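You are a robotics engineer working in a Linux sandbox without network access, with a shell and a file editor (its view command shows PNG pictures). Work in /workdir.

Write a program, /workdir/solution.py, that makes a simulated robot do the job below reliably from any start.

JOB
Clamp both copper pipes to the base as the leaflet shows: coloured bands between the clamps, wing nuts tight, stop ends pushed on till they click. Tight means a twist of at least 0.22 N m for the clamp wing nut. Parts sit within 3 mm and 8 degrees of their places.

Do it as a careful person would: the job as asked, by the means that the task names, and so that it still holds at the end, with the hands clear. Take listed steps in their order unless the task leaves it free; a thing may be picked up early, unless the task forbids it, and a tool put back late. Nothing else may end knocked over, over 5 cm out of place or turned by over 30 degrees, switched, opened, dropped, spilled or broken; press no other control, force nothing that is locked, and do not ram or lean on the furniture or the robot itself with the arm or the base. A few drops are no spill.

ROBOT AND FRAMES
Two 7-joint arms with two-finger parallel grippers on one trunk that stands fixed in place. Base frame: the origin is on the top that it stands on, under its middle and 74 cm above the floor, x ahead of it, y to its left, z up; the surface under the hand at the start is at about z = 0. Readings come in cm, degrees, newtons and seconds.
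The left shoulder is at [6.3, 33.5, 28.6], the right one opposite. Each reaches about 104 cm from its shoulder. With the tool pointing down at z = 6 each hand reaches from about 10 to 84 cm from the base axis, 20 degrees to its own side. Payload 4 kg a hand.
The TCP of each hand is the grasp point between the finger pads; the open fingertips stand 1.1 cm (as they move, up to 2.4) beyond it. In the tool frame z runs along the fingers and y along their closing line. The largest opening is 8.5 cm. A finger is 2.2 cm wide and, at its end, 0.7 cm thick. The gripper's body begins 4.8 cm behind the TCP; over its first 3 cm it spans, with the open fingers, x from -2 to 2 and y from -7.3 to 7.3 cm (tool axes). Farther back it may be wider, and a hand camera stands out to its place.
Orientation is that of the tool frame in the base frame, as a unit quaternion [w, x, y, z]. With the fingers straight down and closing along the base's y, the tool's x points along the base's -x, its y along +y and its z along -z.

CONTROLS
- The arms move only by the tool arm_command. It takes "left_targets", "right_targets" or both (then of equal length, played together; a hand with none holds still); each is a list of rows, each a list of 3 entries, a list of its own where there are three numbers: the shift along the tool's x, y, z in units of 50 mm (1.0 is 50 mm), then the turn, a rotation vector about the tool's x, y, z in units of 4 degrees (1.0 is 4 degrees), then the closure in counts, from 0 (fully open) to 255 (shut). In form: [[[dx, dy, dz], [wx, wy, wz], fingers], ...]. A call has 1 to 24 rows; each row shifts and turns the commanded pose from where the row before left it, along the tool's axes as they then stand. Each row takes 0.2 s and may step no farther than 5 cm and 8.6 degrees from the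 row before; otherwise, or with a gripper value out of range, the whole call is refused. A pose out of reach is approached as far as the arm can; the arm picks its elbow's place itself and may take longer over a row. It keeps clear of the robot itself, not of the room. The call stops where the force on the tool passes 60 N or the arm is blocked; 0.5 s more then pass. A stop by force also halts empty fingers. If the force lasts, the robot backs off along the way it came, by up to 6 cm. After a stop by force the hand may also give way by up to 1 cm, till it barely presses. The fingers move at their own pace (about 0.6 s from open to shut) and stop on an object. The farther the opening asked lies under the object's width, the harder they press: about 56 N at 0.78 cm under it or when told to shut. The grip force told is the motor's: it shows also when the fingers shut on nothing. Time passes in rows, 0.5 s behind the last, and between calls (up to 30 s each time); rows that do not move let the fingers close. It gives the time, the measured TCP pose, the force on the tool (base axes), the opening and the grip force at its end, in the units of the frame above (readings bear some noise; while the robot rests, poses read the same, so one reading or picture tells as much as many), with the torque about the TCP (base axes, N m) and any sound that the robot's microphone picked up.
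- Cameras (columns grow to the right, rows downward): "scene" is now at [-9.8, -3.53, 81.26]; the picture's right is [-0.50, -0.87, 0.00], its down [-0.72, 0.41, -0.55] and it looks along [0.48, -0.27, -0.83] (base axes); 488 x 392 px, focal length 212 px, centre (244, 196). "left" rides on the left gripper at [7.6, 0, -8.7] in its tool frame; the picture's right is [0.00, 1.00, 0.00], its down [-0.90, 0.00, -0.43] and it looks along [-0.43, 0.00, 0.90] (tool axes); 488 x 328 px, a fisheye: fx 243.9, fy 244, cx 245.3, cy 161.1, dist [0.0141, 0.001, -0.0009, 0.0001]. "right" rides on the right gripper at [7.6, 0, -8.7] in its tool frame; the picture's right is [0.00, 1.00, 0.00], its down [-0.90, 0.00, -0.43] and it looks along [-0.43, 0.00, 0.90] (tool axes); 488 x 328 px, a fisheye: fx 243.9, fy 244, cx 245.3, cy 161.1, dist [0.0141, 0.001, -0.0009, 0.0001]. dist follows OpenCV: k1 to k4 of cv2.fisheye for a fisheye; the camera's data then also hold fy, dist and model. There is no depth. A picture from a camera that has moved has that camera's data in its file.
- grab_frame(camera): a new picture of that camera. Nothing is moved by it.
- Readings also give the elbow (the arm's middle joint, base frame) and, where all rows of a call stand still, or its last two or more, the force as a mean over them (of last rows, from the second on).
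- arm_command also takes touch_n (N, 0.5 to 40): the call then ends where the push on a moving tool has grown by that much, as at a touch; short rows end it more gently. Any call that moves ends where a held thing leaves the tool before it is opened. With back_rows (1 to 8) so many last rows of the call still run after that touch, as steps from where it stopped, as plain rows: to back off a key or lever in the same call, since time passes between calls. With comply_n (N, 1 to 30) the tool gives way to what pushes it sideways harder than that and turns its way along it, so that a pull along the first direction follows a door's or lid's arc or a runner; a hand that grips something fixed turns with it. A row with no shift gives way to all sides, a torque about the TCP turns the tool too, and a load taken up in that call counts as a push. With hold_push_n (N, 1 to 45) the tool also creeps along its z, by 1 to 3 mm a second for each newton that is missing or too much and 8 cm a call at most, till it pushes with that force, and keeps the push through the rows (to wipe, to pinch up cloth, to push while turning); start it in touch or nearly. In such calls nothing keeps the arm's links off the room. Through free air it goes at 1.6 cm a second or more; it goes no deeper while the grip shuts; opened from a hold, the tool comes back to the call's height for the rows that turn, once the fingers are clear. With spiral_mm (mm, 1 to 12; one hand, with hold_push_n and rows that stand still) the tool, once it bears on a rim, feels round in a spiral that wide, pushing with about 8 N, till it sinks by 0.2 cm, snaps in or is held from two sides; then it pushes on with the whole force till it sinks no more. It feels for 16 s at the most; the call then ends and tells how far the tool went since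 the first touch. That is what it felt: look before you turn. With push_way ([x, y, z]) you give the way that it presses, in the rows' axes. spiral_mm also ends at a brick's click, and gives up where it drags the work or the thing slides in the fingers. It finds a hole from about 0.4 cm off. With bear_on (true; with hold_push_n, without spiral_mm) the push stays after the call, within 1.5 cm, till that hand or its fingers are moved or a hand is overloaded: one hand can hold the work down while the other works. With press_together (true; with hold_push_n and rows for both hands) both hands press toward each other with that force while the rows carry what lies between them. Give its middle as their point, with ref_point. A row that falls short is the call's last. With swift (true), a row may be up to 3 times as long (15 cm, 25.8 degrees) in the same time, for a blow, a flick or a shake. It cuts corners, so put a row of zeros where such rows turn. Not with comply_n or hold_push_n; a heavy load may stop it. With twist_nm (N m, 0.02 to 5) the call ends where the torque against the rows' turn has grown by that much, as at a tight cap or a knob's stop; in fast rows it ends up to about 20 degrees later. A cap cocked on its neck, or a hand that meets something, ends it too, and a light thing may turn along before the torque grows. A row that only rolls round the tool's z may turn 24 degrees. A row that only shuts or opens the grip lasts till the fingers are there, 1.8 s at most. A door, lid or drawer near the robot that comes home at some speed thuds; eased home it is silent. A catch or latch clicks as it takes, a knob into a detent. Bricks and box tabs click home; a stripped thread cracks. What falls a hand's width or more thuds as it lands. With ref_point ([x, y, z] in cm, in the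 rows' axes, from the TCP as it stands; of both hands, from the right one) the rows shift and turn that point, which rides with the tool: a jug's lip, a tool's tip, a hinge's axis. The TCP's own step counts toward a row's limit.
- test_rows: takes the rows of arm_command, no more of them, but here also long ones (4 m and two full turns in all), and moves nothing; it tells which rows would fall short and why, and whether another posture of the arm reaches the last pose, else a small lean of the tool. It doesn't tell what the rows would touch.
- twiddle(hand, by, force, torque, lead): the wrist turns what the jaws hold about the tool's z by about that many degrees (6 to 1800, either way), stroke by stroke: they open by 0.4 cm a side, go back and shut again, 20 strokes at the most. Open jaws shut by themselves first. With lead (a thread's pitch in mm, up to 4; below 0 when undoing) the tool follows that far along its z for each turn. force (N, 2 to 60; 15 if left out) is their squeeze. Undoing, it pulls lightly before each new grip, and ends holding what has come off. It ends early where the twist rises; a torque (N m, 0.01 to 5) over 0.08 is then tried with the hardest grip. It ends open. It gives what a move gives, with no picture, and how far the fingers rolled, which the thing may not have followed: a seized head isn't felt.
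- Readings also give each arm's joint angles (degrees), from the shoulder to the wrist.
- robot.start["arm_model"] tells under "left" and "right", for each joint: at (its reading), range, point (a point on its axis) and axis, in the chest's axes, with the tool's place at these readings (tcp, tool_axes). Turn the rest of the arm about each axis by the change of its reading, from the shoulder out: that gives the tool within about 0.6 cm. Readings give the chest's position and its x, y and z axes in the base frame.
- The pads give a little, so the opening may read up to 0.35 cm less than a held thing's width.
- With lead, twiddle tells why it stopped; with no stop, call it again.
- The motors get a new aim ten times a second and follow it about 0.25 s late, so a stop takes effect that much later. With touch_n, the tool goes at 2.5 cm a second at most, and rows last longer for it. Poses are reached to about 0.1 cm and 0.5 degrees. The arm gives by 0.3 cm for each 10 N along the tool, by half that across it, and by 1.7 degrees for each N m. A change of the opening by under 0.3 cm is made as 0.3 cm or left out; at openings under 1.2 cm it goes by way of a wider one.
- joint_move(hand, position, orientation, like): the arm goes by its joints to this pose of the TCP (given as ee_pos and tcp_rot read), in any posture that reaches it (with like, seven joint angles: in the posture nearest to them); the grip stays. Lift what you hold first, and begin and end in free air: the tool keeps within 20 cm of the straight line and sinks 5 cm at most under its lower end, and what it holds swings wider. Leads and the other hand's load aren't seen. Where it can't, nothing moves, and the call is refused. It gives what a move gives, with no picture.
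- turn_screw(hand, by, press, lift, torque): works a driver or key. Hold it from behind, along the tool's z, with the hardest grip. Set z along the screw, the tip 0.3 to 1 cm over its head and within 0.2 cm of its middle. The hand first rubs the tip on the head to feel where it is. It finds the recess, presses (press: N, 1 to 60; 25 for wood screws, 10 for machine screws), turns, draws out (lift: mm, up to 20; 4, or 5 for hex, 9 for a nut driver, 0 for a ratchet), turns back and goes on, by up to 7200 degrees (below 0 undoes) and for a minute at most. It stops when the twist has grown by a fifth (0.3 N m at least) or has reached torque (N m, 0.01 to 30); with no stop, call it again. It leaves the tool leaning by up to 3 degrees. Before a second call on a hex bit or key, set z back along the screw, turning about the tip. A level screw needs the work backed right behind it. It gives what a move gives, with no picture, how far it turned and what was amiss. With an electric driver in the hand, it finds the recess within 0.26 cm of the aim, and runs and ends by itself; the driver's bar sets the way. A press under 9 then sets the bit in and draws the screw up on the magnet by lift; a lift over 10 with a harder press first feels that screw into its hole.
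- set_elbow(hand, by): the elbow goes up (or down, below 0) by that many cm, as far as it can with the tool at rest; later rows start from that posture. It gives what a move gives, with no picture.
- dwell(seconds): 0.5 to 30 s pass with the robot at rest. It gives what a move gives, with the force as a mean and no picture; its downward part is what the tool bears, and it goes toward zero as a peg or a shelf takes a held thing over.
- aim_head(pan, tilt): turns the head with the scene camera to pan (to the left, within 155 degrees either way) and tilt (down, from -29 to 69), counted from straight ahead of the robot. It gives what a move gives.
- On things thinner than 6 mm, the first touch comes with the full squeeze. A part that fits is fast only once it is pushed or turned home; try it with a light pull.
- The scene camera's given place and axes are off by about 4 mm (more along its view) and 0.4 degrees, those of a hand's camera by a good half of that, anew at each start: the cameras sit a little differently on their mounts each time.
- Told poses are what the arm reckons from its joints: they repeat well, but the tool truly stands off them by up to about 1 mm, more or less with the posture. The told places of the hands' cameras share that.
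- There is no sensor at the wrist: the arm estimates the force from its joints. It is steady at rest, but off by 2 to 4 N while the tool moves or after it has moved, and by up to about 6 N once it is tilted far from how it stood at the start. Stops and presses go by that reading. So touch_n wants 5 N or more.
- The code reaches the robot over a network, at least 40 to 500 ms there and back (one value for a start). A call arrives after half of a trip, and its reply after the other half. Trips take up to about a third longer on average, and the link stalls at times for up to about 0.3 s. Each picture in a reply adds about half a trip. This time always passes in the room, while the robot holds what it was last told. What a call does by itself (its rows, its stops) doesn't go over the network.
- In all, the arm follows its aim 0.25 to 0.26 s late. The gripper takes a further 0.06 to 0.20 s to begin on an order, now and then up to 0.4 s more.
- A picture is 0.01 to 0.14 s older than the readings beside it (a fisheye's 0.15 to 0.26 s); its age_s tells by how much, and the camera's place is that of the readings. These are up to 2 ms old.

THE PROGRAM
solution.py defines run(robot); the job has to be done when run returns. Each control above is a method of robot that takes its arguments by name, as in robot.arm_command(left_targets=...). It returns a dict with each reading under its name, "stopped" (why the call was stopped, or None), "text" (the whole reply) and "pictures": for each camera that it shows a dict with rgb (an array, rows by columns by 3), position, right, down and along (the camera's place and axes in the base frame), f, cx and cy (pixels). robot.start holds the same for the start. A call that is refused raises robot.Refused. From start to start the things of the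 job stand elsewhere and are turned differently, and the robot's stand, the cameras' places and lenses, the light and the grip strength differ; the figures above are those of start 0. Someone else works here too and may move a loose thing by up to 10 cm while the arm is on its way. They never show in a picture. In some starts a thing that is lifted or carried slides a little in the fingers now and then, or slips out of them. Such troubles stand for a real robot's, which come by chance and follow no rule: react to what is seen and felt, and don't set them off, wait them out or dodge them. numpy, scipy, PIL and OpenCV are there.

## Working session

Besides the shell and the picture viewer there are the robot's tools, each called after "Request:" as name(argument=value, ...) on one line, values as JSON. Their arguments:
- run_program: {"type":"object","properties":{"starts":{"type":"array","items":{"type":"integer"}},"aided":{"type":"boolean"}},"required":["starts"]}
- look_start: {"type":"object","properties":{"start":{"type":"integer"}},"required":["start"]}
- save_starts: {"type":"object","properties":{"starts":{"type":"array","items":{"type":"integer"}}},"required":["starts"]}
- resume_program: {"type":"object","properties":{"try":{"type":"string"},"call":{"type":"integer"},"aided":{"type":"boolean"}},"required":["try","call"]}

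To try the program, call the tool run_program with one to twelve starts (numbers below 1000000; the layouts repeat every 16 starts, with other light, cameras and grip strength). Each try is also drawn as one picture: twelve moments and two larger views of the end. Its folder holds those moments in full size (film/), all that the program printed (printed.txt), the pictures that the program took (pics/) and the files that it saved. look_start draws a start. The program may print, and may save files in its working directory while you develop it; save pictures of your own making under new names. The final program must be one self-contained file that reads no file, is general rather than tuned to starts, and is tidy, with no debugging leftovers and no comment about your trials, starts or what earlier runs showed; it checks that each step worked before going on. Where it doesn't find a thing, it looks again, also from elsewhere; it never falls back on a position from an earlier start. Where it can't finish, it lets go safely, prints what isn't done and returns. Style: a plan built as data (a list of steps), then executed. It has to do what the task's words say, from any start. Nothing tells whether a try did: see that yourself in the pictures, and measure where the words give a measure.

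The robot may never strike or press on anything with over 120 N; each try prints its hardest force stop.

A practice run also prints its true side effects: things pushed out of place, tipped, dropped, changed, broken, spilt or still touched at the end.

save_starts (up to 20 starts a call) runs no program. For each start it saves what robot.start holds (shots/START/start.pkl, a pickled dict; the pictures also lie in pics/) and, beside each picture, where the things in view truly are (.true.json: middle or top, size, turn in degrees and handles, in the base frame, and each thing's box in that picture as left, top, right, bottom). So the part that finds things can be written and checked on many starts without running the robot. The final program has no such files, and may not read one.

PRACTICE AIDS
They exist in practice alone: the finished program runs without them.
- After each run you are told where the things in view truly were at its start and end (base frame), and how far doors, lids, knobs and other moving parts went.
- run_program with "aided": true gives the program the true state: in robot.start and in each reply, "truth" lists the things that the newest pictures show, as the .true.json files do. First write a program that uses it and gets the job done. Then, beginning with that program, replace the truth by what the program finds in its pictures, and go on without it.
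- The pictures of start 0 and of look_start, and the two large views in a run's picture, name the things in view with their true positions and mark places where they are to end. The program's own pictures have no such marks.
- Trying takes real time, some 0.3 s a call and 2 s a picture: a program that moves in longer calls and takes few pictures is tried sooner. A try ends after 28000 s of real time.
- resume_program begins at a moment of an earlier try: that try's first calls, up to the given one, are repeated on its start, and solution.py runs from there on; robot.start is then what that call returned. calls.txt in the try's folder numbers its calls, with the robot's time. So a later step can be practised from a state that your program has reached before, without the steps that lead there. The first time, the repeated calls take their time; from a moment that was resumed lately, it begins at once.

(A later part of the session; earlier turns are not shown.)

```bash
cd /workdir; ls; wc -l src/*.py; cat build.py; cat dev/log.py; cat tr.py | head -60
```

```text
build.py
crop.py
dev
ed.py
mont.py
pic.py
pics
runs
shots
solution.py
src
start0
tr.py
up.py
v
   74 src/a_geometry.py
  240 src/b_shapes.py
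  169 src/c_view.py
  185 src/d_find.py
  291 src/e_arm.py
  118 src/f_bench.py
  352 src/g_handle.py
  282 src/h_job.py
 1711 total
# build.py [final] | [stop=N] [from=RUN:STEP] [extra.py ...]
import sys, glob, pickle, base64, zlib
src = ''.join(open(f).read() for f in sorted(glob.glob('/workdir/src/[a-z]_*.py')))
args = sys.argv[1:]
if 'final' not in args:
    src += open('/workdir/dev/log.py').read()
    for a in args:
        if a.startswith('stop='): src += f'STOP = {a[5:]}\n'
        elif a.startswith('from='):
            run, step = a[5:].split(':'); L = pickle.load(open(f'/workdir/runs/{run}/log.pkl', 'rb')); s = L['states'][int(step)]
            s['start'] = {k: v for k, v in L['start'].items() if k != 'truth'}
            before = L['resume']['total'] if L['resume'] else 0
            s['total'] = before + s['call']
            print('resume at call', s['total'], 't', L['replies'][s['call'] - 1][2].get('t'))
            src += f'RESUME = pickle.loads(zlib.decompress(base64.b64decode({base64.b64encode(zlib.compress(pickle.dumps(s)))!r})))\n'
        else: src += open(a).read()
open('/workdir/solution.py', 'w').write(src); compile(src, 'solution.py', 'exec'); print(len(src.split('\n')), 'lines')


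# ---- development only: logging
import pickle, time, sys, base64, zlib, traceback
REPLIES = []; STATES = {}; OUT = open('trace.txt', 'w'); CALLS = [0]; NOW = {}
def trace(*a):
    print(f"{CALLS[0]:4d} {NOW.get('t', 0):6.1f}", *a, file=OUT); OUT.flush()
def rnd(v, n=2): return (np.round(np.asarray(v, float), n) + 0).tolist()
def pz(T): return f'{rnd(T[:3, 3])}{rnd(turn_of(T), 0)}'
def dz(A, B): return f'{rnd(B[:3, 3] - A[:3, 3])}{rnd(turn_of(B @ inv(A)), 1)}'
_call = Link.call
def logged_call(self, control, **k):
    CALLS[0] += 1
    try: r = _call(self, control, **k)
    except self.robot.Refused as e:
        REPLIES.append((control, k, str(e))); trace('   REFUSED', control, str(e)[:200]); raise
    NOW.update(r)
    REPLIES.append((control, k, {**r, 'pictures': {c: {a: b for a, b in p.items() if a != 'rgb'} for c, p in (r.get('pictures') or {}).items()}}))
    if r.get('stopped') or r.get('heard'): trace('   *', control, str(r.get('stopped'))[:70], r.get('heard') or '')
    return r
Link.call = logged_call
def hook(cls, name, before=None, after=None):
    f = getattr(cls, name)
    def g(*a, **k):
        t = time.process_time(); b = before(*a, **k) if before else None
        r = f(*a, **k)
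        s = after(r, b, *a, **k) if after else None
        t = time.process_time() - t
        if s: trace(' ', name, s, f'cpu {t:.0f}' if t > 3 else '')
        return r
    setattr(cls, name, g)
def part_text(p): return f'{p.kind.name.split()[-1]} {rnd(p.centre, 1)} up{rnd(p.pose[2, :3], 1)} {p.score:.2f}'
def true_near(word, at):
    T = [t for t in NOW.get('truth') or [] if word in t['name']]
    if not T: return ''
    t = min(T, key=lambda t: length(np.subtract(t['centre'], at[:3, 3])))
    return f"TRUE {t['centre']} {t['yaw']} {t['tilt']}"
def word(kind): return {'red pipe': 'red b', 'blue pipe': 'blue b', 'stop end': 'stop'}.get(kind.name, kind.name.split()[-1])
SUPPORT = [0]
_track = track
def track(*a, **k):
    r = _track(*a, **k); SUPPORT[0] = round(r[1], 2); return r
hook(Handler, 'look_around', after=lambda r, b, s: f'base {pz(s.bench.base)} mounts {[pz(a.mount) for a in s.arms]}\n      ' + '\n      '.join(part_text(p) for p in s.bench.loose))
hook(Handler, 'choose', after=lambda r, b, *a: part_text(r))
hook(Handler, 'inspect', after=lambda r, b, s, arm, p: f'{arm.name} {part_text(r)} moved {rnd(apart(r.pose, p.pose), 1)} {true_near(word(r.kind), r.pose)}')
hook(Handler, 'take', after=lambda m, b, *a: f'{m.arm.name} lean {np.degrees(np.arccos(-(m.start @ m.grasp.tool)[2, 2].clip(-1, 1))):.0f} open {m.arm.opening} q{rnd(m.arm.joints, 0)} ' + ('final' if m.rest is None else f'stage {rnd(m.end[:3, 3], 0)}'))
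hook(Handler, 'measure_held', before=lambda s, arm, v: arm.held.pose, after=lambda r, b, s, arm, v: f'{dz(b, arm.held.pose)} s{SUPPORT[0]} at {rnd((v.tool @ arm.held.pose)[:3, 3])} {true_near(word(arm.held.kind), v.tool @ arm.held.pose)}')
hook(Bench, 'measure_base', before=lambda s, *a: s.base, after=lambda r, b, s, *a: f'{dz(b, s.base)} s{SUPPORT[0]} at {rnd(s.base[:3, 3])}')
hook(Handler, 'set_down', after=lambda r, *a: part_text(r))
hook(Handler, 'search', after=lambda r, b, s, kind, v: f'{kind.name} {r}')
hook(Handler, 'recover', before=lambda s: trace('  RECOVER', traceback.format_exc().strip().split('\n')[-1], [l.split(' in ')[-1] for l in traceback.format_exc().split('\n') if 'File' in l and ' in g' != l[-5:]]))
hook(Job, 'measure_fitted', before=lambda s, v, p, *a: p.pose, after=lambda r, b, s, v, p, *a: f'{r} {dz(b, p.pose)} s{SUPPORT[0]} {true_near(word(p.kind), s.bench.base @ p.pose)}')
hook(Job, 'feel_in', after=lambda r, b, s, arm, *a, **k: f'{dz(r, arm.tool)} F{rnd(arm.read("wrist_force"), 0)} q{rnd(arm.joints, 0)}')
hook(Arm, 'twist', after=lambda r, b, a: f'{r:.2f} z{a.tool[2, 3]:.2f} F{rnd(a.read("wrist_force"), 0)} o{a.opening} q{rnd(a.joints, 0)}')
hook(Job, 'brace', after=lambda r, b, s, arm, p: f'{pz(arm.tool)} F{rnd(arm.read("wrist_force"), 0)} q{rnd(arm.joints, 0)}')
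hook(Job, 'shove', before=lambda *a: len(REPLIES), after=lambda r, b, s, arm, way, limit: f'{r} ' + ' '.join(f"{np.dot(x[2][arm.name + '_ee_pos'], way):.2f}:{-np.dot(x[2][arm.name + '_wrist_force'], way):.0f}/{np.dot(x[2][s.other(arm).name + '_wrist_force'], way):.0f}" for x in REPLIES[b:]))
KINDS = {k.name: k for k in LOOSE_KINDS}
def dump(job):
    b = job.bench; P = lambda L: [(p.kind.name, p.pose.copy(), p.score) for p in L]
    return dict(call=CALLS[0], base=b.base, fitted=P(b.fitted), loose=P(b.loose), bare=np.packbits(b.bare), field=np.packbits(b.field), fixtures=b.fixtures, mounts=[a.mount for a in job.arms], closures=[a.closure for a in job.arms])
def restore(job, s):
    b = job.bench; P = lambda L: [Part(KINDS[k], T, c) for k, T, c in L]
    b.base, b.fitted, b.loose, b.fixtures = s['base'], P(s['fitted']), P(s['loose']), s['fixtures']
    b.bare = np.unpackbits(s['bare'])[:b.bare.size].reshape(b.bare.shape) > 0
    b.field = np.unpackbits(s['field'])[:b.bare.size].reshape(b.bare.shape) > 0 if 'field' in s else (MAP[..., 0] > 12) & (MAP[..., 0] < 45) & (abs(MAP[..., 1] - b.base[1, 3]) < 35)
    for a, m, c in zip(job.arms, s['mounts'], s['closures']): a.mount, a.closure = m, c
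RESUME = None; STOP = None
_make_plan, _run = make_plan, run
def make_plan():
    plan = _make_plan()
    for i, step in enumerate(plan):
        def action(job, st, i=i, f=step.action):
            NOW['job'] = job
            if RESUME and i == RESUME['step'] and i not in STATES: restore(job, RESUME)
            STATES.setdefault(i, dict(dump(job), step=i)); trace(f'STEP {i}', st.text, f'cpu {time.process_time():.0f}')
            f(job, st)
        step.action = action
    return plan[RESUME['step'] if RESUME else 0:STOP]
def run(robot):
    if RESUME: robot.start = {**RESUME['start'], **robot.start}
    start = {k: v for k, v in robot.start.items() if k != 'pictures'}
    try: _run(robot)
    finally:
        trace('END', f'cpu {time.process_time():.0f}')
        pickle.dump(dict(start=start, replies=REPLIES, states=STATES, resume=RESUME), open('log.pkl', 'wb'))
_recover = Handler.recover; FAILS = [0]
def counted_recover(self):
    FAILS[0] += 1
    if FAILS[0] > MAX_FAILS: trace('GIVE UP', traceback.format_exc().strip().split('\n')[-1]); raise SystemExit
    _recover(self)
MAX_FAILS = 4
Handler.recover = counted_recover
_run2 = run
def run(robot):
    try: _run2(robot)
    except SystemExit: print('dev: gave up')
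import sys,re,os
# tr.py RUN [first call] [last call] : compact trace
L=open(f'/workdir/runs/{sys.argv[1]}/trace.txt').read().split('\n'); a,b=(list(map(int,sys.argv[2:4]))+[0,99999][len(sys.argv[2:4]):])
n=0
for l in L:
    m=re.match(r'\s*(\d+)\s+([\d.]+) (.*)',l)
    if m: n=int(m.group(1)); l=m.group(1)+' '+m.group(3).strip()
    if a<=n<=b and not ('force on the tool changed' in l and 'arm_command' in l and not re.search('snap|click|thud',l)):
        if not re.search(os.environ.get('G',''),l): continue
        print(re.sub(r'\b0\.','.',re.sub(r'(\d)\.0\b',r'\1',l)).replace(', ',' ').replace('measure_','').replace('<run_path>.Mishap: ','').strip()[:230])
```

```bash
cd /workdir; cat src/a_geometry.py src/b_shapes.py
```

```text
"""Clamp two copper pipes to their base as the leaflet shows.

The hand cameras find the parts and measure them against shape models. The job is a
list of steps (make_plan); each step fetches a part, fits it and checks the result.
Lengths are in cm, angles in degrees, forces in N; poses are 4 x 4 matrices.
"""
import itertools
from dataclasses import dataclass

import cv2
import numpy as np
from scipy import ndimage
from scipy.spatial import ConvexHull, Delaunay, cKDTree
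from scipy.spatial.transform import Rotation


# ---------------------------------------------------------------- geometry

X, Y, Z = np.eye(3)
inv = np.linalg.inv


def length(vectors):
    return np.linalg.norm(vectors, axis=-1)


def unit(vectors):
    vectors = np.asarray(vectors, float)
    return vectors / (length(vectors)[..., None] + 1e-12)


def wrap(angle, period=360.0):
    return (angle + period / 2) % period - period / 2


def pose(shift=(0, 0, 0), turn=(0, 0, 0)):
    """The pose with this shift and rotation vector (or a stack of such poses)."""
    rotation = Rotation.from_rotvec(np.radians(turn)).as_matrix()
    result = np.zeros(np.broadcast_shapes(np.shape(shift), np.shape(turn))[:-1] + (4, 4))
    result[..., :3, :3], result[..., :3, 3], result[..., 3, 3] = rotation, shift, 1
    return result


def turned(x=0.0, y=0.0, z=0.0):
    return pose(turn=(x, y, z))


def raised(frame, height):
    return pose(Z * height) @ frame


def turn_of(frame):
    return np.degrees(Rotation.from_matrix(frame[..., :3, :3]).as_rotvec())


def levelled(frame):
    """The level pose on the table under this one."""
    return pose(frame[:3, 3] * (1, 1, 0), Z * np.degrees(np.arctan2(frame[1, 0], frame[0, 0])))


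def apply(frame, points):
    return points @ np.swapaxes(frame[..., :3, :3], -1, -2) + frame[..., None, :3, 3]


def apart(first, second):
    """Distance and angle between two poses."""
    return length(first[..., :3, 3] - second[..., :3, 3]), length(turn_of(inv(first) @ second))


def grid(*axes):
    return np.array(list(itertools.product(*axes)), float)


DOWN = turned(y=180)


# ---------------------------------------------------------------- shapes of the things

WOOD, GREY, GREEN, RED, BLUE, COPPER, BRASS, DARK = range(8)


class Convex:
    """The hull of outlines (corners, height) stacked along an axis. `axes` names their two axes, then that one."""

    numbers = itertools.count(1)

    def __init__(self, layers, tone, axes='xyz'):
        corners = np.array([(*corner, height) for outline, height in layers for corner in outline])
        planes = np.unique(ConvexHull(corners).equations.round(5), axis=0)
        faces = np.array([next(self.numbers) for _ in planes])
        if len(layers[0][0]) > 8:
            sides = np.abs(planes[:, 2]) < 0.9
            faces[sides] = faces[sides][0]
        order = [axes.index(axis) for axis in 'xyz']
        self.corners, self.normals, self.offsets = corners[:, order], planes[:, order], planes[:, 3]
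        self.faces = faces * 8 + tone

    def span(self, origin, rays):
        """Nearness (1 / distance) and face where each ray enters, and where it leaves."""
        gap = self.normals @ origin + self.offsets
        scaled = -self.normals / np.where(np.abs(gap) < 1e-6, -1e-6, gap)[:, None]
        outside, rows = gap >= 1e-6, np.arange(len(rays))
        if not outside.any():
            return np.zeros((4, len(rays)), int)
        front, rear = rays @ scaled[outside].T, rays @ scaled[~outside].T
        first, last = front.argmin(1), rear.argmax(1)
        return front[rows, first], self.faces[outside][first], rear[rows, last], self.faces[~outside][last]


def prism(outline, low, high, tone, axes='xyz'):
    return Convex([(outline, low), (outline, high)], tone, axes)


def circle(radius, centre=(0, 0), sides=20):
    angles = (np.arange(sides) + 0.5) * 2 * np.pi / sides
    return np.stack([np.cos(angles), np.sin(angles)], 1) * radius / np.cos(np.pi / sides) + centre


def block(x, y, low, high, tone):
    return prism(grid((-x, x), (-y, y)), low, high, tone)


class Shape:
    """A union of solids, each a convex body followed by those that are cut out of it."""

    def __init__(self, *solids):
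        self.solids = solids
        self.corners = np.vstack([solid[0].corners for solid in solids])
        self.low, self.high = self.corners.min(0), self.corners.max(0)

    def cast(self, origin, rays):
        """Nearness and face of the first hit of each ray; both are 0 for a miss."""
        nearness, faces = np.zeros(len(rays)), np.zeros(len(rays), int)
        for body, *cuts in self.solids:
            near, face, far, _ = body.span(origin, rays)
            rows = np.flatnonzero(near > np.maximum(far, 0))
            near, face = near[rows], face[rows]
            for enter, _, leave, wall in [cut.span(origin, rays[rows]) for cut in cuts] * 2:
                hollow = (enter >= near) & (near > leave)
                near, face = np.where(hollow, leave, near), np.where(hollow, wall, face)
            hit = near > np.maximum(far[rows], nearness[rows])
            nearness[rows[hit]], faces[rows[hit]] = near[hit], face[hit]
        return nearness, faces


STUD_Y, STUD_TOP, BASE_TOP = 6.0, 5.6, 0.8
GROOVE_X, PIPE_Z = 1.85, 2.62
BARE_END, BRASS_END = 16.4, 12.2


def arrow(side, tone):
    shaft = grid((4.51, 4.99), (-2.4, 7.5))
    head = np.array([(3.95, -2.4), (5.55, -2.4), (4.75, -7.45)])
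    return [[prism(side * outline, BASE_TOP - 0.01, BASE_TOP + 0.004, tone)] for outline in (shaft, head)]


def wing(side):
    outline = np.array([(0.7, 0.15), (1.15, 0.25), (1.9, 1.05), (1.95, 1.85), (1.55, 2.2), (1.1, 1.95), (0.65, 0.9)])
    return [prism(outline * (side, 1), -0.15, 0.15, GREY, 'yzx')]


def pipe_shape(band):
    """The origin is the middle of the band; x runs to the bare end."""
    pieces = [(1.1, 3, BARE_END, COPPER), (1.12, -3, 3, band), (1.1, -9.9, -3, COPPER), (1.25, -BRASS_END, -9.9, BRASS)]
    return Shape(*[[prism(circle(radius), low, high, tone, 'yzx')] for radius, low, high, tone in pieces])


BASE_SHAPE = Shape([block(5.74, 9.93, 0, BASE_TOP, GREY)], *arrow(1, BLUE), *arrow(-1, RED),
                   *[[prism(circle(0.4, (0, y)), BASE_TOP, STUD_TOP, GREY)] for y in (-STUD_Y, STUD_Y)])
SHELL_SHAPE = Shape([block(1.5, 3.35, -0.9, 0.9, GREEN), prism(circle(0.475), -1, 1, DARK),
                     *[prism(circle(1.13, (y, 0.95)), -2, 2, GREEN, 'yzx') for y in (-GROOVE_X, GROOVE_X)]])
PLATE_SHAPE = Shape([block(1.5, 3.75, -0.5, 0.5, GREY), block(2, 3.45, -1, 0.2, GREY), prism(circle(0.5), -1, 1, GREY)])
NUT_SHAPE = Shape([Convex([(circle(0.8), 0), (circle(0.7), 1)], GREY), prism(circle(0.43), -1, 2, GREY)], wing(1), wing(-1))
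SOCKET = prism(circle(1.15), -2, 0.8, GREY, 'yzx')
CAP_SHAPE = Shape([Convex([(circle(r, sides=8), x) for r, x in ((1.53, -1.4), (1.53, 1.2), (1.32, 1.4))], GREY, 'yzx'), SOCKET],
                  [prism(circle(1.47), -1.5, -1.4, GREY, 'yzx'), SOCKET])

COLUMNS = ((4.9, (6, 33), 34), (4.9, (6, -33), 34), (5.6, (0, 0), 9))
TRUNK_SHAPE = Shape(*[[prism(circle(radius, centre), 0, height, GREY)] for radius, centre, height in COLUMNS],
                    [prism(grid((-6, 8), (-3, 3)), 6, 13, DARK)])


def tip_reach(opening):
    """How far the fingertips stand beyond the TCP."""
    return float(np.interp(opening, (0, 1.8, 3.5, 5.2, 7.0, 8.5), (2.43, 2.43, 2.33, 2.05, 1.6, 1.1)))


def gripper_shape(opening):
    """What the gripper hides from its own camera, in the tool frame."""
    y, z = opening / 2, tip_reach(opening) - 0.15
    finger = np.array([(y - 0.03, z), (y + 0.85, z), (y + 1.6, z - 3.4), (y - 0.03, z - 4)])
    links = np.array([(y, z - 4.1), (y + 3.3, z - 4.4), (4.2 + y / 2, -8), (0.6, -8)])
    return Shape([block(2.6, 4.2, -12, -6.8, DARK)],
                 *[[prism(outline * (side, 1), -half, half, DARK, 'yzx')]
                   for outline, half in ((finger, 1.1), (links, 1.9)) for side in (-1, 1)])


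# ---------------------------------------------------------------- kinds of parts

@dataclass(eq=False)
class Grasp:
    """A tool pose in a part's frame and the width between the fingers."""
    tool: np.ndarray
    width: float
    penalty: float
    final: bool


def grasps(rest, width, centre, depth, leans=(0, -15, 15, -30, 30, -45, 45), floor=0.2, final=30, penalty=0):
    """Grasps from above, closing along y, on a part that lies on the table at the pose `rest`.

    The fingertips reach `depth` past `centre` but stay `floor` over the table. Up to a lean of
    `final` degrees the part can be fitted with them.
    """
    found = []
    for lean, half_turn in itertools.product(leans, (0, 180)):
        tool = pose(centre) @ turned(y=lean) @ DOWN @ turned(z=half_turn)
        reach = min(depth, (centre[2] - floor - abs(tool[2, 0])) / -tool[2, 2])
        tool = inv(rest) @ tool @ pose(Z * (reach - tip_reach(width)))
        found.append(Grasp(tool, width, penalty + 0.8 * abs(lean), abs(lean) <= final))
    return found


@dataclass(eq=False)
class Kind:
    """How a kind of part looks, lies on the table and is held.

    `tipping` lists further poses in which it may be let go, each with the rest that it then tips into.
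    """
    name: str
    shape: Shape
    tone: int
    area: tuple
    rests: list
    symmetries: list
    grasps: list
    tipping: tuple = ()


@dataclass(eq=False)
class Part:
    kind: Kind
    pose: np.ndarray
    score: float = 1.0

    @property
    def centre(self):
        return self.pose[:3, 3]

    @property
    def corners(self):
        return apply(self.pose, self.kind.shape.corners)

    def nearest_rest(self):
        """The way to lie on the table that takes the least turning."""
        ups = [(self.pose @ symmetry)[2, :3] for symmetry in self.kind.symmetries]
        return min(self.kind.rests[::-1], key=lambda rest: length(rest[2, :3] - ups).min())

    def spheres(self):
        """A row of spheres (x, y, z, radius) that hold the part."""
        low, high = self.kind.shape.low, self.kind.shape.high
        along = np.eye(3)[np.argmax(high - low)] * (high - low)
        centres = (low + high) / 2 + np.linspace(-0.45, 0.45, int(length(along) / 2.5) + 1)[:, None] * along
        return [(*centre, length(high - low - along) / 2) for centre in apply(self.pose, centres)]


def lying(shape, *turns):
    """Poses in which the shape, turned by each of these rotation vectors, stands on the table."""
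    return [raised(frame, -apply(frame, shape.corners)[:, 2].min()) for frame in pose(turn=turns)]


HALF_TURN = [np.eye(4), turned(z=180)]


def slab_kind(name, shape, tone, area):
    """Shells and plates: held by their ends, or by their sides to be moved or turned over."""
    rests = lying(shape, (0, 0, 0), (0, 180, 0), (0, 90, 0))
    width, span, _ = shape.high - shape.low
    holds = []
    for rest in rests:
        holds += grasps(rest, span, rest[:3, 3], 0.55)
    for rest in rests[:2]:
        holds += grasps(turned(z=90) @ rest, width, rest[:3, 3], 0.4, (0, -25, 25), final=-1, penalty=10)
    return Kind(name, shape, tone, area, rests, HALF_TURN, holds)


def pipe_kind(name, band):
    rests = [pose(Z * 1.9), pose(Z * 1.2)]
    return Kind(name, pipe_shape(band), band, (5, 22), rests, [np.eye(4)], grasps(rests[0], 2.2, Z * 1.9, 0.55, (0, -15, 15)))


def nut_kind():
    """A nut that lies on its side is stood up first: taken at a lean by the fingers' corners and turned."""
    upright, fallen, leaning = lying(NUT_SHAPE, (0, 0, 0), (0, 113, 0), (0, 20, 0))
    wings = apply(fallen, np.array([[0, 0, 1.45]]))[0]
    holds = grasps(upright, 3.9, Z * 1.45, 0.95, (0, -15, 15), final=0)
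    holds += grasps(fallen, 3.9, wings, 0.4, (0, -15, 15), floor=0.1, final=-1)
    holds += grasps(fallen, 3.9, wings + (-0.56, 0, 0.47), 0.3, (40,), floor=0.12, final=-1)
    return Kind('wing nut', NUT_SHAPE, GREY, (1.2, 9), [upright, fallen], HALF_TURN, holds, ((leaning, upright),))


def cap_kind():
    rests = lying(CAP_SHAPE, (0, 0, 0), (0, 90, 0), (0, -90, 0))
    holds = [hold for rest in rests for hold in grasps(rest, 3.05, rest[:3, 3], 1.0, final=15)]
    return Kind('stop end', CAP_SHAPE, GREY, (6, 19), rests, [turned(x=45 * i) for i in range(8)], holds)


BASE = Kind('base', BASE_SHAPE, GREY, (170, 330), [np.eye(4)], [np.eye(4)], [])
SHELL = slab_kind('clamp shell', SHELL_SHAPE, GREEN, (7, 34))
PLATE = slab_kind('cover plate', PLATE_SHAPE, GREY, (4, 36))
RED_PIPE, BLUE_PIPE = pipe_kind('red pipe', RED), pipe_kind('blue pipe', BLUE)
PIPES = (RED_PIPE, BLUE_PIPE)
NUT, CAP = nut_kind(), cap_kind()
LOOSE_KINDS = (SHELL, PLATE, RED_PIPE, BLUE_PIPE, NUT, CAP)
```

```bash
cd /workdir; cat src/e_arm.py
```

```text
# ---------------------------------------------------------------- arms and their room

class Mishap(Exception):
    """Something did not go as planned; the step may be tried again."""


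class Chain:
    """An arm's kinematics, for stacks of postures."""

    def __init__(self, model, chest):
        self.zero = np.array(model['at'], float)
        self.low, self.high = np.array(model['range'], float).T
        self.points = np.array(model['point']) + chest
        self.axes = unit(model['axis'])
        self.skews = np.array([np.cross(np.eye(3), axis) for axis in self.axes])
        self.tool = pose(np.array(model['tcp']) + chest, turn_of(np.transpose(model['tool_axes'])))
        self.spin = np.sign(self.axes[6] @ self.tool[:3, 2])

    def forward(self, postures):
        """The joints' points and axes and the tool's pose."""
        angles = np.radians(np.atleast_2d(postures) - self.zero)[:, :, None, None]
        frame = np.tile(np.eye(4), (len(angles), 1, 1))
        points, axes = np.empty((2, len(angles), 7, 3))
        for i, skew in enumerate(self.skews):
            rotation = frame[:, :3, :3]
            points[:, i], axes[:, i] = rotation @ self.points[i] + frame[:, :3, 3], rotation @ self.axes[i]
            rotation = rotation @ (np.eye(3) + np.sin(angles[:, i]) * skew + (1 - np.cos(angles[:, i])) * (skew @ skew))
            frame[:, :3, :3], frame[:, :3, 3] = rotation, points[:, i] - rotation @ self.points[i]
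        return points, axes, frame @ self.tool

    def solve(self, goals, postures, swing=1.0, rounds=8):
        """Postures near the given ones that reach the goals, and which of them do."""
        postures = np.array(postures, float)
        weights = np.array([1, 1, swing, 1, 1, 1, 1])[:, None]
        for _ in range(rounds):
            points, axes, tools = self.forward(postures)
            error = np.hstack([(goals[:, :3, 3] - tools[:, :3, 3]) / 30, np.radians(turn_of(goals @ inv(tools)))])
            rates = np.concatenate([np.cross(axes, tools[:, None, :3, 3] - points) / 30, axes], 2)
            damping = (1e-5 + 0.05 * length(error) ** 2)[:, None, None] * np.eye(6)
            matrix = np.swapaxes(rates, 1, 2) @ (rates * weights) + damping
            postures += np.degrees((rates * weights) @ np.linalg.solve(matrix, error[..., None]))[..., 0]
        return postures, length(error) < 2e-3

    def postures(self, goals):
        """Elbow-up postures for the goals, each with the index of its goal."""
        seeds = grid(range(len(goals)), (0, -25, 25, -50, 50, -80, 80), (-60, 60))
        index, swing, roll = seeds[:, 0].astype(int), seeds[:, 1], seeds[:, 2]
        goals = goals[index]
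        wrist = goals[:, :3, 3] - length(self.tool[:3, 3] - self.points[5]) * goals[:, :3, 2] - self.points[1]
        postures = np.tile([0.0, 35, 0, 100, 0, 50, 0], (len(goals), 1))
        postures[:, 0] = np.sign(self.axes[0, 2]) * np.degrees(np.arctan2(wrist[:, 1], wrist[:, 0])) + swing / 2
        postures[:, 2], postures[:, 4] = swing, roll
        rest = inv(self.forward(postures)[2]) @ goals
        postures[:, 6] = self.spin * np.degrees(np.arctan2(rest[:, 1, 0] - rest[:, 0, 1], rest[:, 0, 0] + rest[:, 1, 1]))
        postures, reached = self.solve(goals, postures, swing=0.02, rounds=22)
        flipped = postures * (1, 1, 1, 1, 1, -1, 1) + (0, 0, 0, 0, 180, 0, 180)
        postures, index = wrap(np.vstack([postures, flipped])), np.tile(index, 2)
        keep = np.flatnonzero(np.tile(reached, 2) & (self.margin(postures) > 3))
        keep = keep[np.unique(np.c_[index, postures[:, (2, 5)] // 12][keep], axis=0, return_index=True)[1]]
        return postures[keep], index[keep]

    def margin(self, postures):
        return np.minimum(postures - self.low, self.high - postures).min(-1)

    def spheres(self, postures, opening, load=()):
        """Centres and radii of spheres round the hand, its load, the forearm and (the last four) the upper arm."""
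        y, z = opening / 2, tip_reach(opening)
        hand = [(x, side * (y + 0.38), z - back, 0.4) for side in (-1, 1) for x in (-0.6, 0.6) for back in (0.4, 1.5, 2.6)]
        for side in (-1, 1):
            hand += [(0, side * (y + 1.4), z - 5, 1.6), (0, side * (2.3 + 0.7 * y), -5.4, 2.2), (5.5, side * 2.8, -15.5, 2.8)]
        hand += [(0, 0, -8.8, 4), (0, 0, -12, 4.2), (7.8, 0, -9.8, 2.4), (-4.6, 0, -13.5, 2.8), (0, 0, -17, 5), (0, 0, -23, 5)]
        hand = np.array(hand + list(load))
        points, _, tools = self.forward(postures)
        blend = np.array([[0, 0, 0, 1], [0, 1 / 3, 0, 2 / 3], [0, 2 / 3, 0, 1 / 3], [0, 1, 0, 0],
                          [0.2, 0.8, 0, 0], [0.4, 0.6, 0, 0], [0.58, 0.42, 0, 0]])
        centres = np.concatenate([apply(tools, hand[:, :3]), blend @ points[:, (1, 3, 4, 5)]], 1)
        return centres, np.r_[hand[:, 3], 6.2, 5.5, 5.5, 7, 6, 5.5, 5.5]


MAP = np.stack(np.meshgrid(np.arange(-20.0, 100), np.arange(-110.0, 111), [0.0], indexing='ij'), -1)[:, :, 0]
BULKY_HEIGHT = 7.0


def cell_of(points):
    cells = np.clip(np.round(points[..., :2] - MAP[0, 0, :2]), 0, np.subtract(MAP.shape[:2], 1)).astype(int)
    return cells[..., 0], cells[..., 1]


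def box(frame, low, high):
    low, high = np.array(low, float), np.array(high, float)
    return frame @ pose((low + high) / 2), (high - low) / 2


class Room:
    """What an arm has to keep clear of: boxes (pose, half size), bulky things on a map and the other arm's spheres."""

    def __init__(self, boxes, bulky, other):
        frames = inv(np.array([frame for frame, _ in boxes]))
        self.axes = frames[:, :3, :3].reshape(-1, 3).T
        self.origins = frames[:, :3, 3]
        self.halves = np.array([half for _, half in boxes])
        self.to_bulky = ndimage.distance_transform_edt(~bulky) - 0.5
        self.other = other

    def clearance(self, centres, radii):
        """The smallest gap for each posture's spheres."""
        beyond = np.abs((centres @ self.axes).reshape(centres.shape[:2] + (-1, 3)) + self.origins) - self.halves
        gaps = (length(np.maximum(beyond, 0)) + np.minimum(beyond.max(-1), 0)).min(-1)
        gaps = np.minimum(gaps, np.hypot(self.to_bulky[cell_of(centres)], np.maximum(centres[..., 2] - BULKY_HEIGHT, 0)))
        gaps = np.minimum(gaps, (length(centres[:, :, None] - self.other[0]) - self.other[1] - 2).min(-1))
        own = length(centres[:, :-7, None] - centres[:, None, -3:]) - radii[-3:] - 1
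        gaps[:, :-7] = np.minimum(gaps[:, :-7], own.min(-1))
        return (gaps - radii).min(1)


class Link:
    """The robot with its newest readings and what it has heard."""

    def __init__(self, robot):
        self.robot = robot
        self.readings = dict(robot.start)
        self.heard = ''

    def call(self, control, **arguments):
        reply = getattr(self.robot, control)(**arguments)
        self.readings.update(reply)
        self.heard += str(reply.get('heard') or '')
        return reply


class Arm:
    """One arm with its gripper and camera. `held` is the part in its fingers, posed in the tool frame."""

    def __init__(self, link, name):
        self.link, self.name = link, name
        self.chain = Chain(link.readings['arm_model'][name], np.array(link.readings['chest position']))
        self.side = np.sign(self.chain.points[0, 1])
        self.mount = np.eye(4)
        self.closure = 0
        self.held = self.grasp = None
        self.lost = False

    def read(self, what):
        return np.array(self.link.readings[f'{self.name}_{what}'], float)

    @property
    def tool(self):
        rotation = Rotation.from_quat(np.roll(self.read('tcp_rot'), -1))
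        return pose(self.read('ee_pos'), np.degrees(rotation.as_rotvec()))

    @property
    def joints(self):
        return self.read('joint angles')

    @property
    def opening(self):
        return float(self.read('opening'))

    def send(self, control, guarded=False, **arguments):
        """Give an order. Returns the reply; an unforeseen stop or a lost load is a mishap."""
        reply = self.link.call(control, **arguments)
        reason = reply.get('stopped')
        dropped = 'left the tool' in str(reason)
        self.lost |= dropped
        if dropped or (reason and not guarded):
            raise Mishap(reason)
        return reply

    def play(self, steps, **guards):
        """Play steps (shift, turn) in the tool's axes, 0.2 s each. Returns the last reply."""
        rows = [[list(np.divide(shift, 5.0)), list(np.divide(turn, 4.0)), self.closure] for shift, turn in steps]
        for first in range(0, len(rows), 24):
            reply = self.send('arm_command', bool(guards), **{f'{self.name}_targets': rows[first:first + 24]}, **guards)
            if reply.get('stopped'):
                break
        return reply

    def move(self, goal, pace=2.5, rest=0, **guards):
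        """Move the tool straight to the goal, `pace` cm a step at most."""
        change = inv(self.tool) @ goal
        shift, turn = change[:3, 3], turn_of(change)
        count = int(max(length(shift) / pace, length(turn) / 7)) + 1
        steps = [(shift @ pose(turn=turn * i / count)[:3, :3] / count, turn / count) for i in range(count)]
        return self.play(steps + [(0 * X, 0 * X)] * rest, **guards)

    def touch(self, goal, force, pace=0.4):
        """Move toward the goal till something is touched. Tells whether something was."""
        return bool(self.move(goal, pace, touch_n=force).get('stopped'))

    def settle(self, goal, tolerance=0.04):
        """Move to the goal and correct what is left over."""
        for _ in range(5):
            self.move(goal, rest=2)
            distance, angle = apart(self.tool, goal)
            if distance < tolerance and angle < 0.6:
                return
        if distance > 0.3 or angle > 2:
            raise Mishap('the arm falls short of its aim')

    def roll(self, angle, pace, advance=0.0, **guards):
        """Turn the tool about its axis, `pace` degrees a step at most, and advance it along that axis."""
        count = int(np.ceil(abs(angle) / pace))
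        return self.play([(Z * advance / count, Z * angle / count)] * count, **guards)

    def twist(self):
        """The torque about the vertical, as a mean of several readings at rest."""
        return np.mean([self.link.call('dwell', seconds=0.5)[f'{self.name}_ft_torque'][2] for _ in range(6)])

    def grip(self, opening):
        self.closure = int(np.clip(round((8.5 - opening) * 30), 0, 255))
        self.play([(0 * X, 0 * X)])

    def wait(self, seconds):
        self.link.call('dwell', seconds=seconds)

    def look(self):
        self.wait(0.6)
        picture = self.link.call('grab_frame', camera=self.name)['pictures'][self.name]
        return View(picture, self.tool, self.opening, self.mount)

    def ease(self, ways, room, openings, roll=0.0):
        """For each way (a pose to travel to, then poses to move through): its cost and the posture to begin with.

        `roll` is a turn about the tool's axis for which the wrist has to have room at the end.
        """
        ways, chain = np.array(ways), self.chain
        first, index = chain.postures(ways[:, 0])
        costs, best = np.full(len(ways), np.inf), np.zeros((len(ways), 7))
        if not len(first):
            return costs, best
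        cost = np.abs(first) @ (0, 0, 0.3, 0, 0.2, 0, 0.05) + 0.15 * np.abs(first - self.joints).max(1) + 40 * (first[:, 5] < 0)
        postures, worst = first, np.zeros(len(first))
        for i in range(ways.shape[1]):
            postures, reached = chain.solve(ways[index, i], postures, rounds=6)
            margin = np.minimum(chain.margin(postures), np.abs(postures[:, (3, 5)]).min(1) - 5)
            margin = np.minimum(margin, chain.margin(postures + chain.spin * roll * np.eye(7)[6]))
            gap = np.min([room.clearance(*chain.spheres(postures, opening)) for opening in openings], 0)
            worst = np.maximum(worst, np.where(reached & (margin > 3) & (gap > 0), 4 * np.maximum(0, 18 - margin), np.inf))
        for row in np.argsort(-(cost + worst)):
            costs[index[row]], best[index[row]] = cost[row] + worst[row], first[row]
        return costs, best

    def path(self, goal, room):
        """Postures from the present one to the goal, straight lines between which keep clear of the room."""
        start, chance = self.joints, np.random.default_rng(0)
        load = self.held.spheres() if self.held else ()

        def gaps(postures):
            return room.clearance(*self.chain.spheres(postures, self.opening, load))

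        def free(route):
            counts = np.abs(np.diff(route, axis=0)).max(1) // 3 + 3
            postures = np.vstack([np.linspace(a, b, int(n)) for a, b, n in zip(route, route[1:], counts)])
            near_ends = np.minimum(ends[0] + np.abs(postures - start).max(1) / 25, ends[1] + np.abs(postures - goal).max(1) / 25)
            return self.chain.margin(postures[1:]).min() > 0 and (gaps(postures) > np.minimum(2.0, near_ends - 0.6)).all()

        ends = gaps(np.array([start, goal]))
        routes = [np.array([start, goal])]
        for size in np.linspace(0.2, 1.5, 400):
            vias = np.linspace(start, goal, chance.choice((3, 4)))
            vias[1:-1] += size * chance.normal((0, -10, 0, 0, 0, 0, 0), (20, 15, 10, 20, 15, 25, 40), vias[1:-1].shape)
            routes.append(vias)
        for route in sorted(routes, key=lambda route: length(np.diff(route, axis=0)).sum()):
            if free(route):
                return route
        raise Mishap('no free way for the arm')

    def travel(self, goal, posture, room):
        """Go through free air to the goal, in the given posture."""
        if np.abs(posture - self.joints).max() < 6:
            self.move(goal)
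            return
        route = self.path(posture, room)
        stops = [stop for a, b in zip(route, route[1:])
                 for stop in np.linspace(a, b, int(np.abs(b - a)[:6].max() / 45) + 2)[1:]]
        for stop, tool in zip(stops, [*self.chain.forward(stops)[2][:-1], goal]):
            self.swing(tool, stop)

    def swing(self, goal, posture):
        orientation = np.roll(Rotation.from_matrix(goal[:3, :3]).as_quat(), 1)
        try:
            self.send('joint_move', hand=self.name, position=goal[:3, 3].tolist(), orientation=orientation.tolist(),
                      like=posture.tolist())
        except self.link.robot.Refused as refusal:
            if np.abs(posture - self.joints).max() < 12:
                raise Mishap(str(refusal))
            middle = (posture + self.joints) / 2
            self.swing(self.chain.forward(middle)[2][0], middle)
            self.swing(goal, posture)
```

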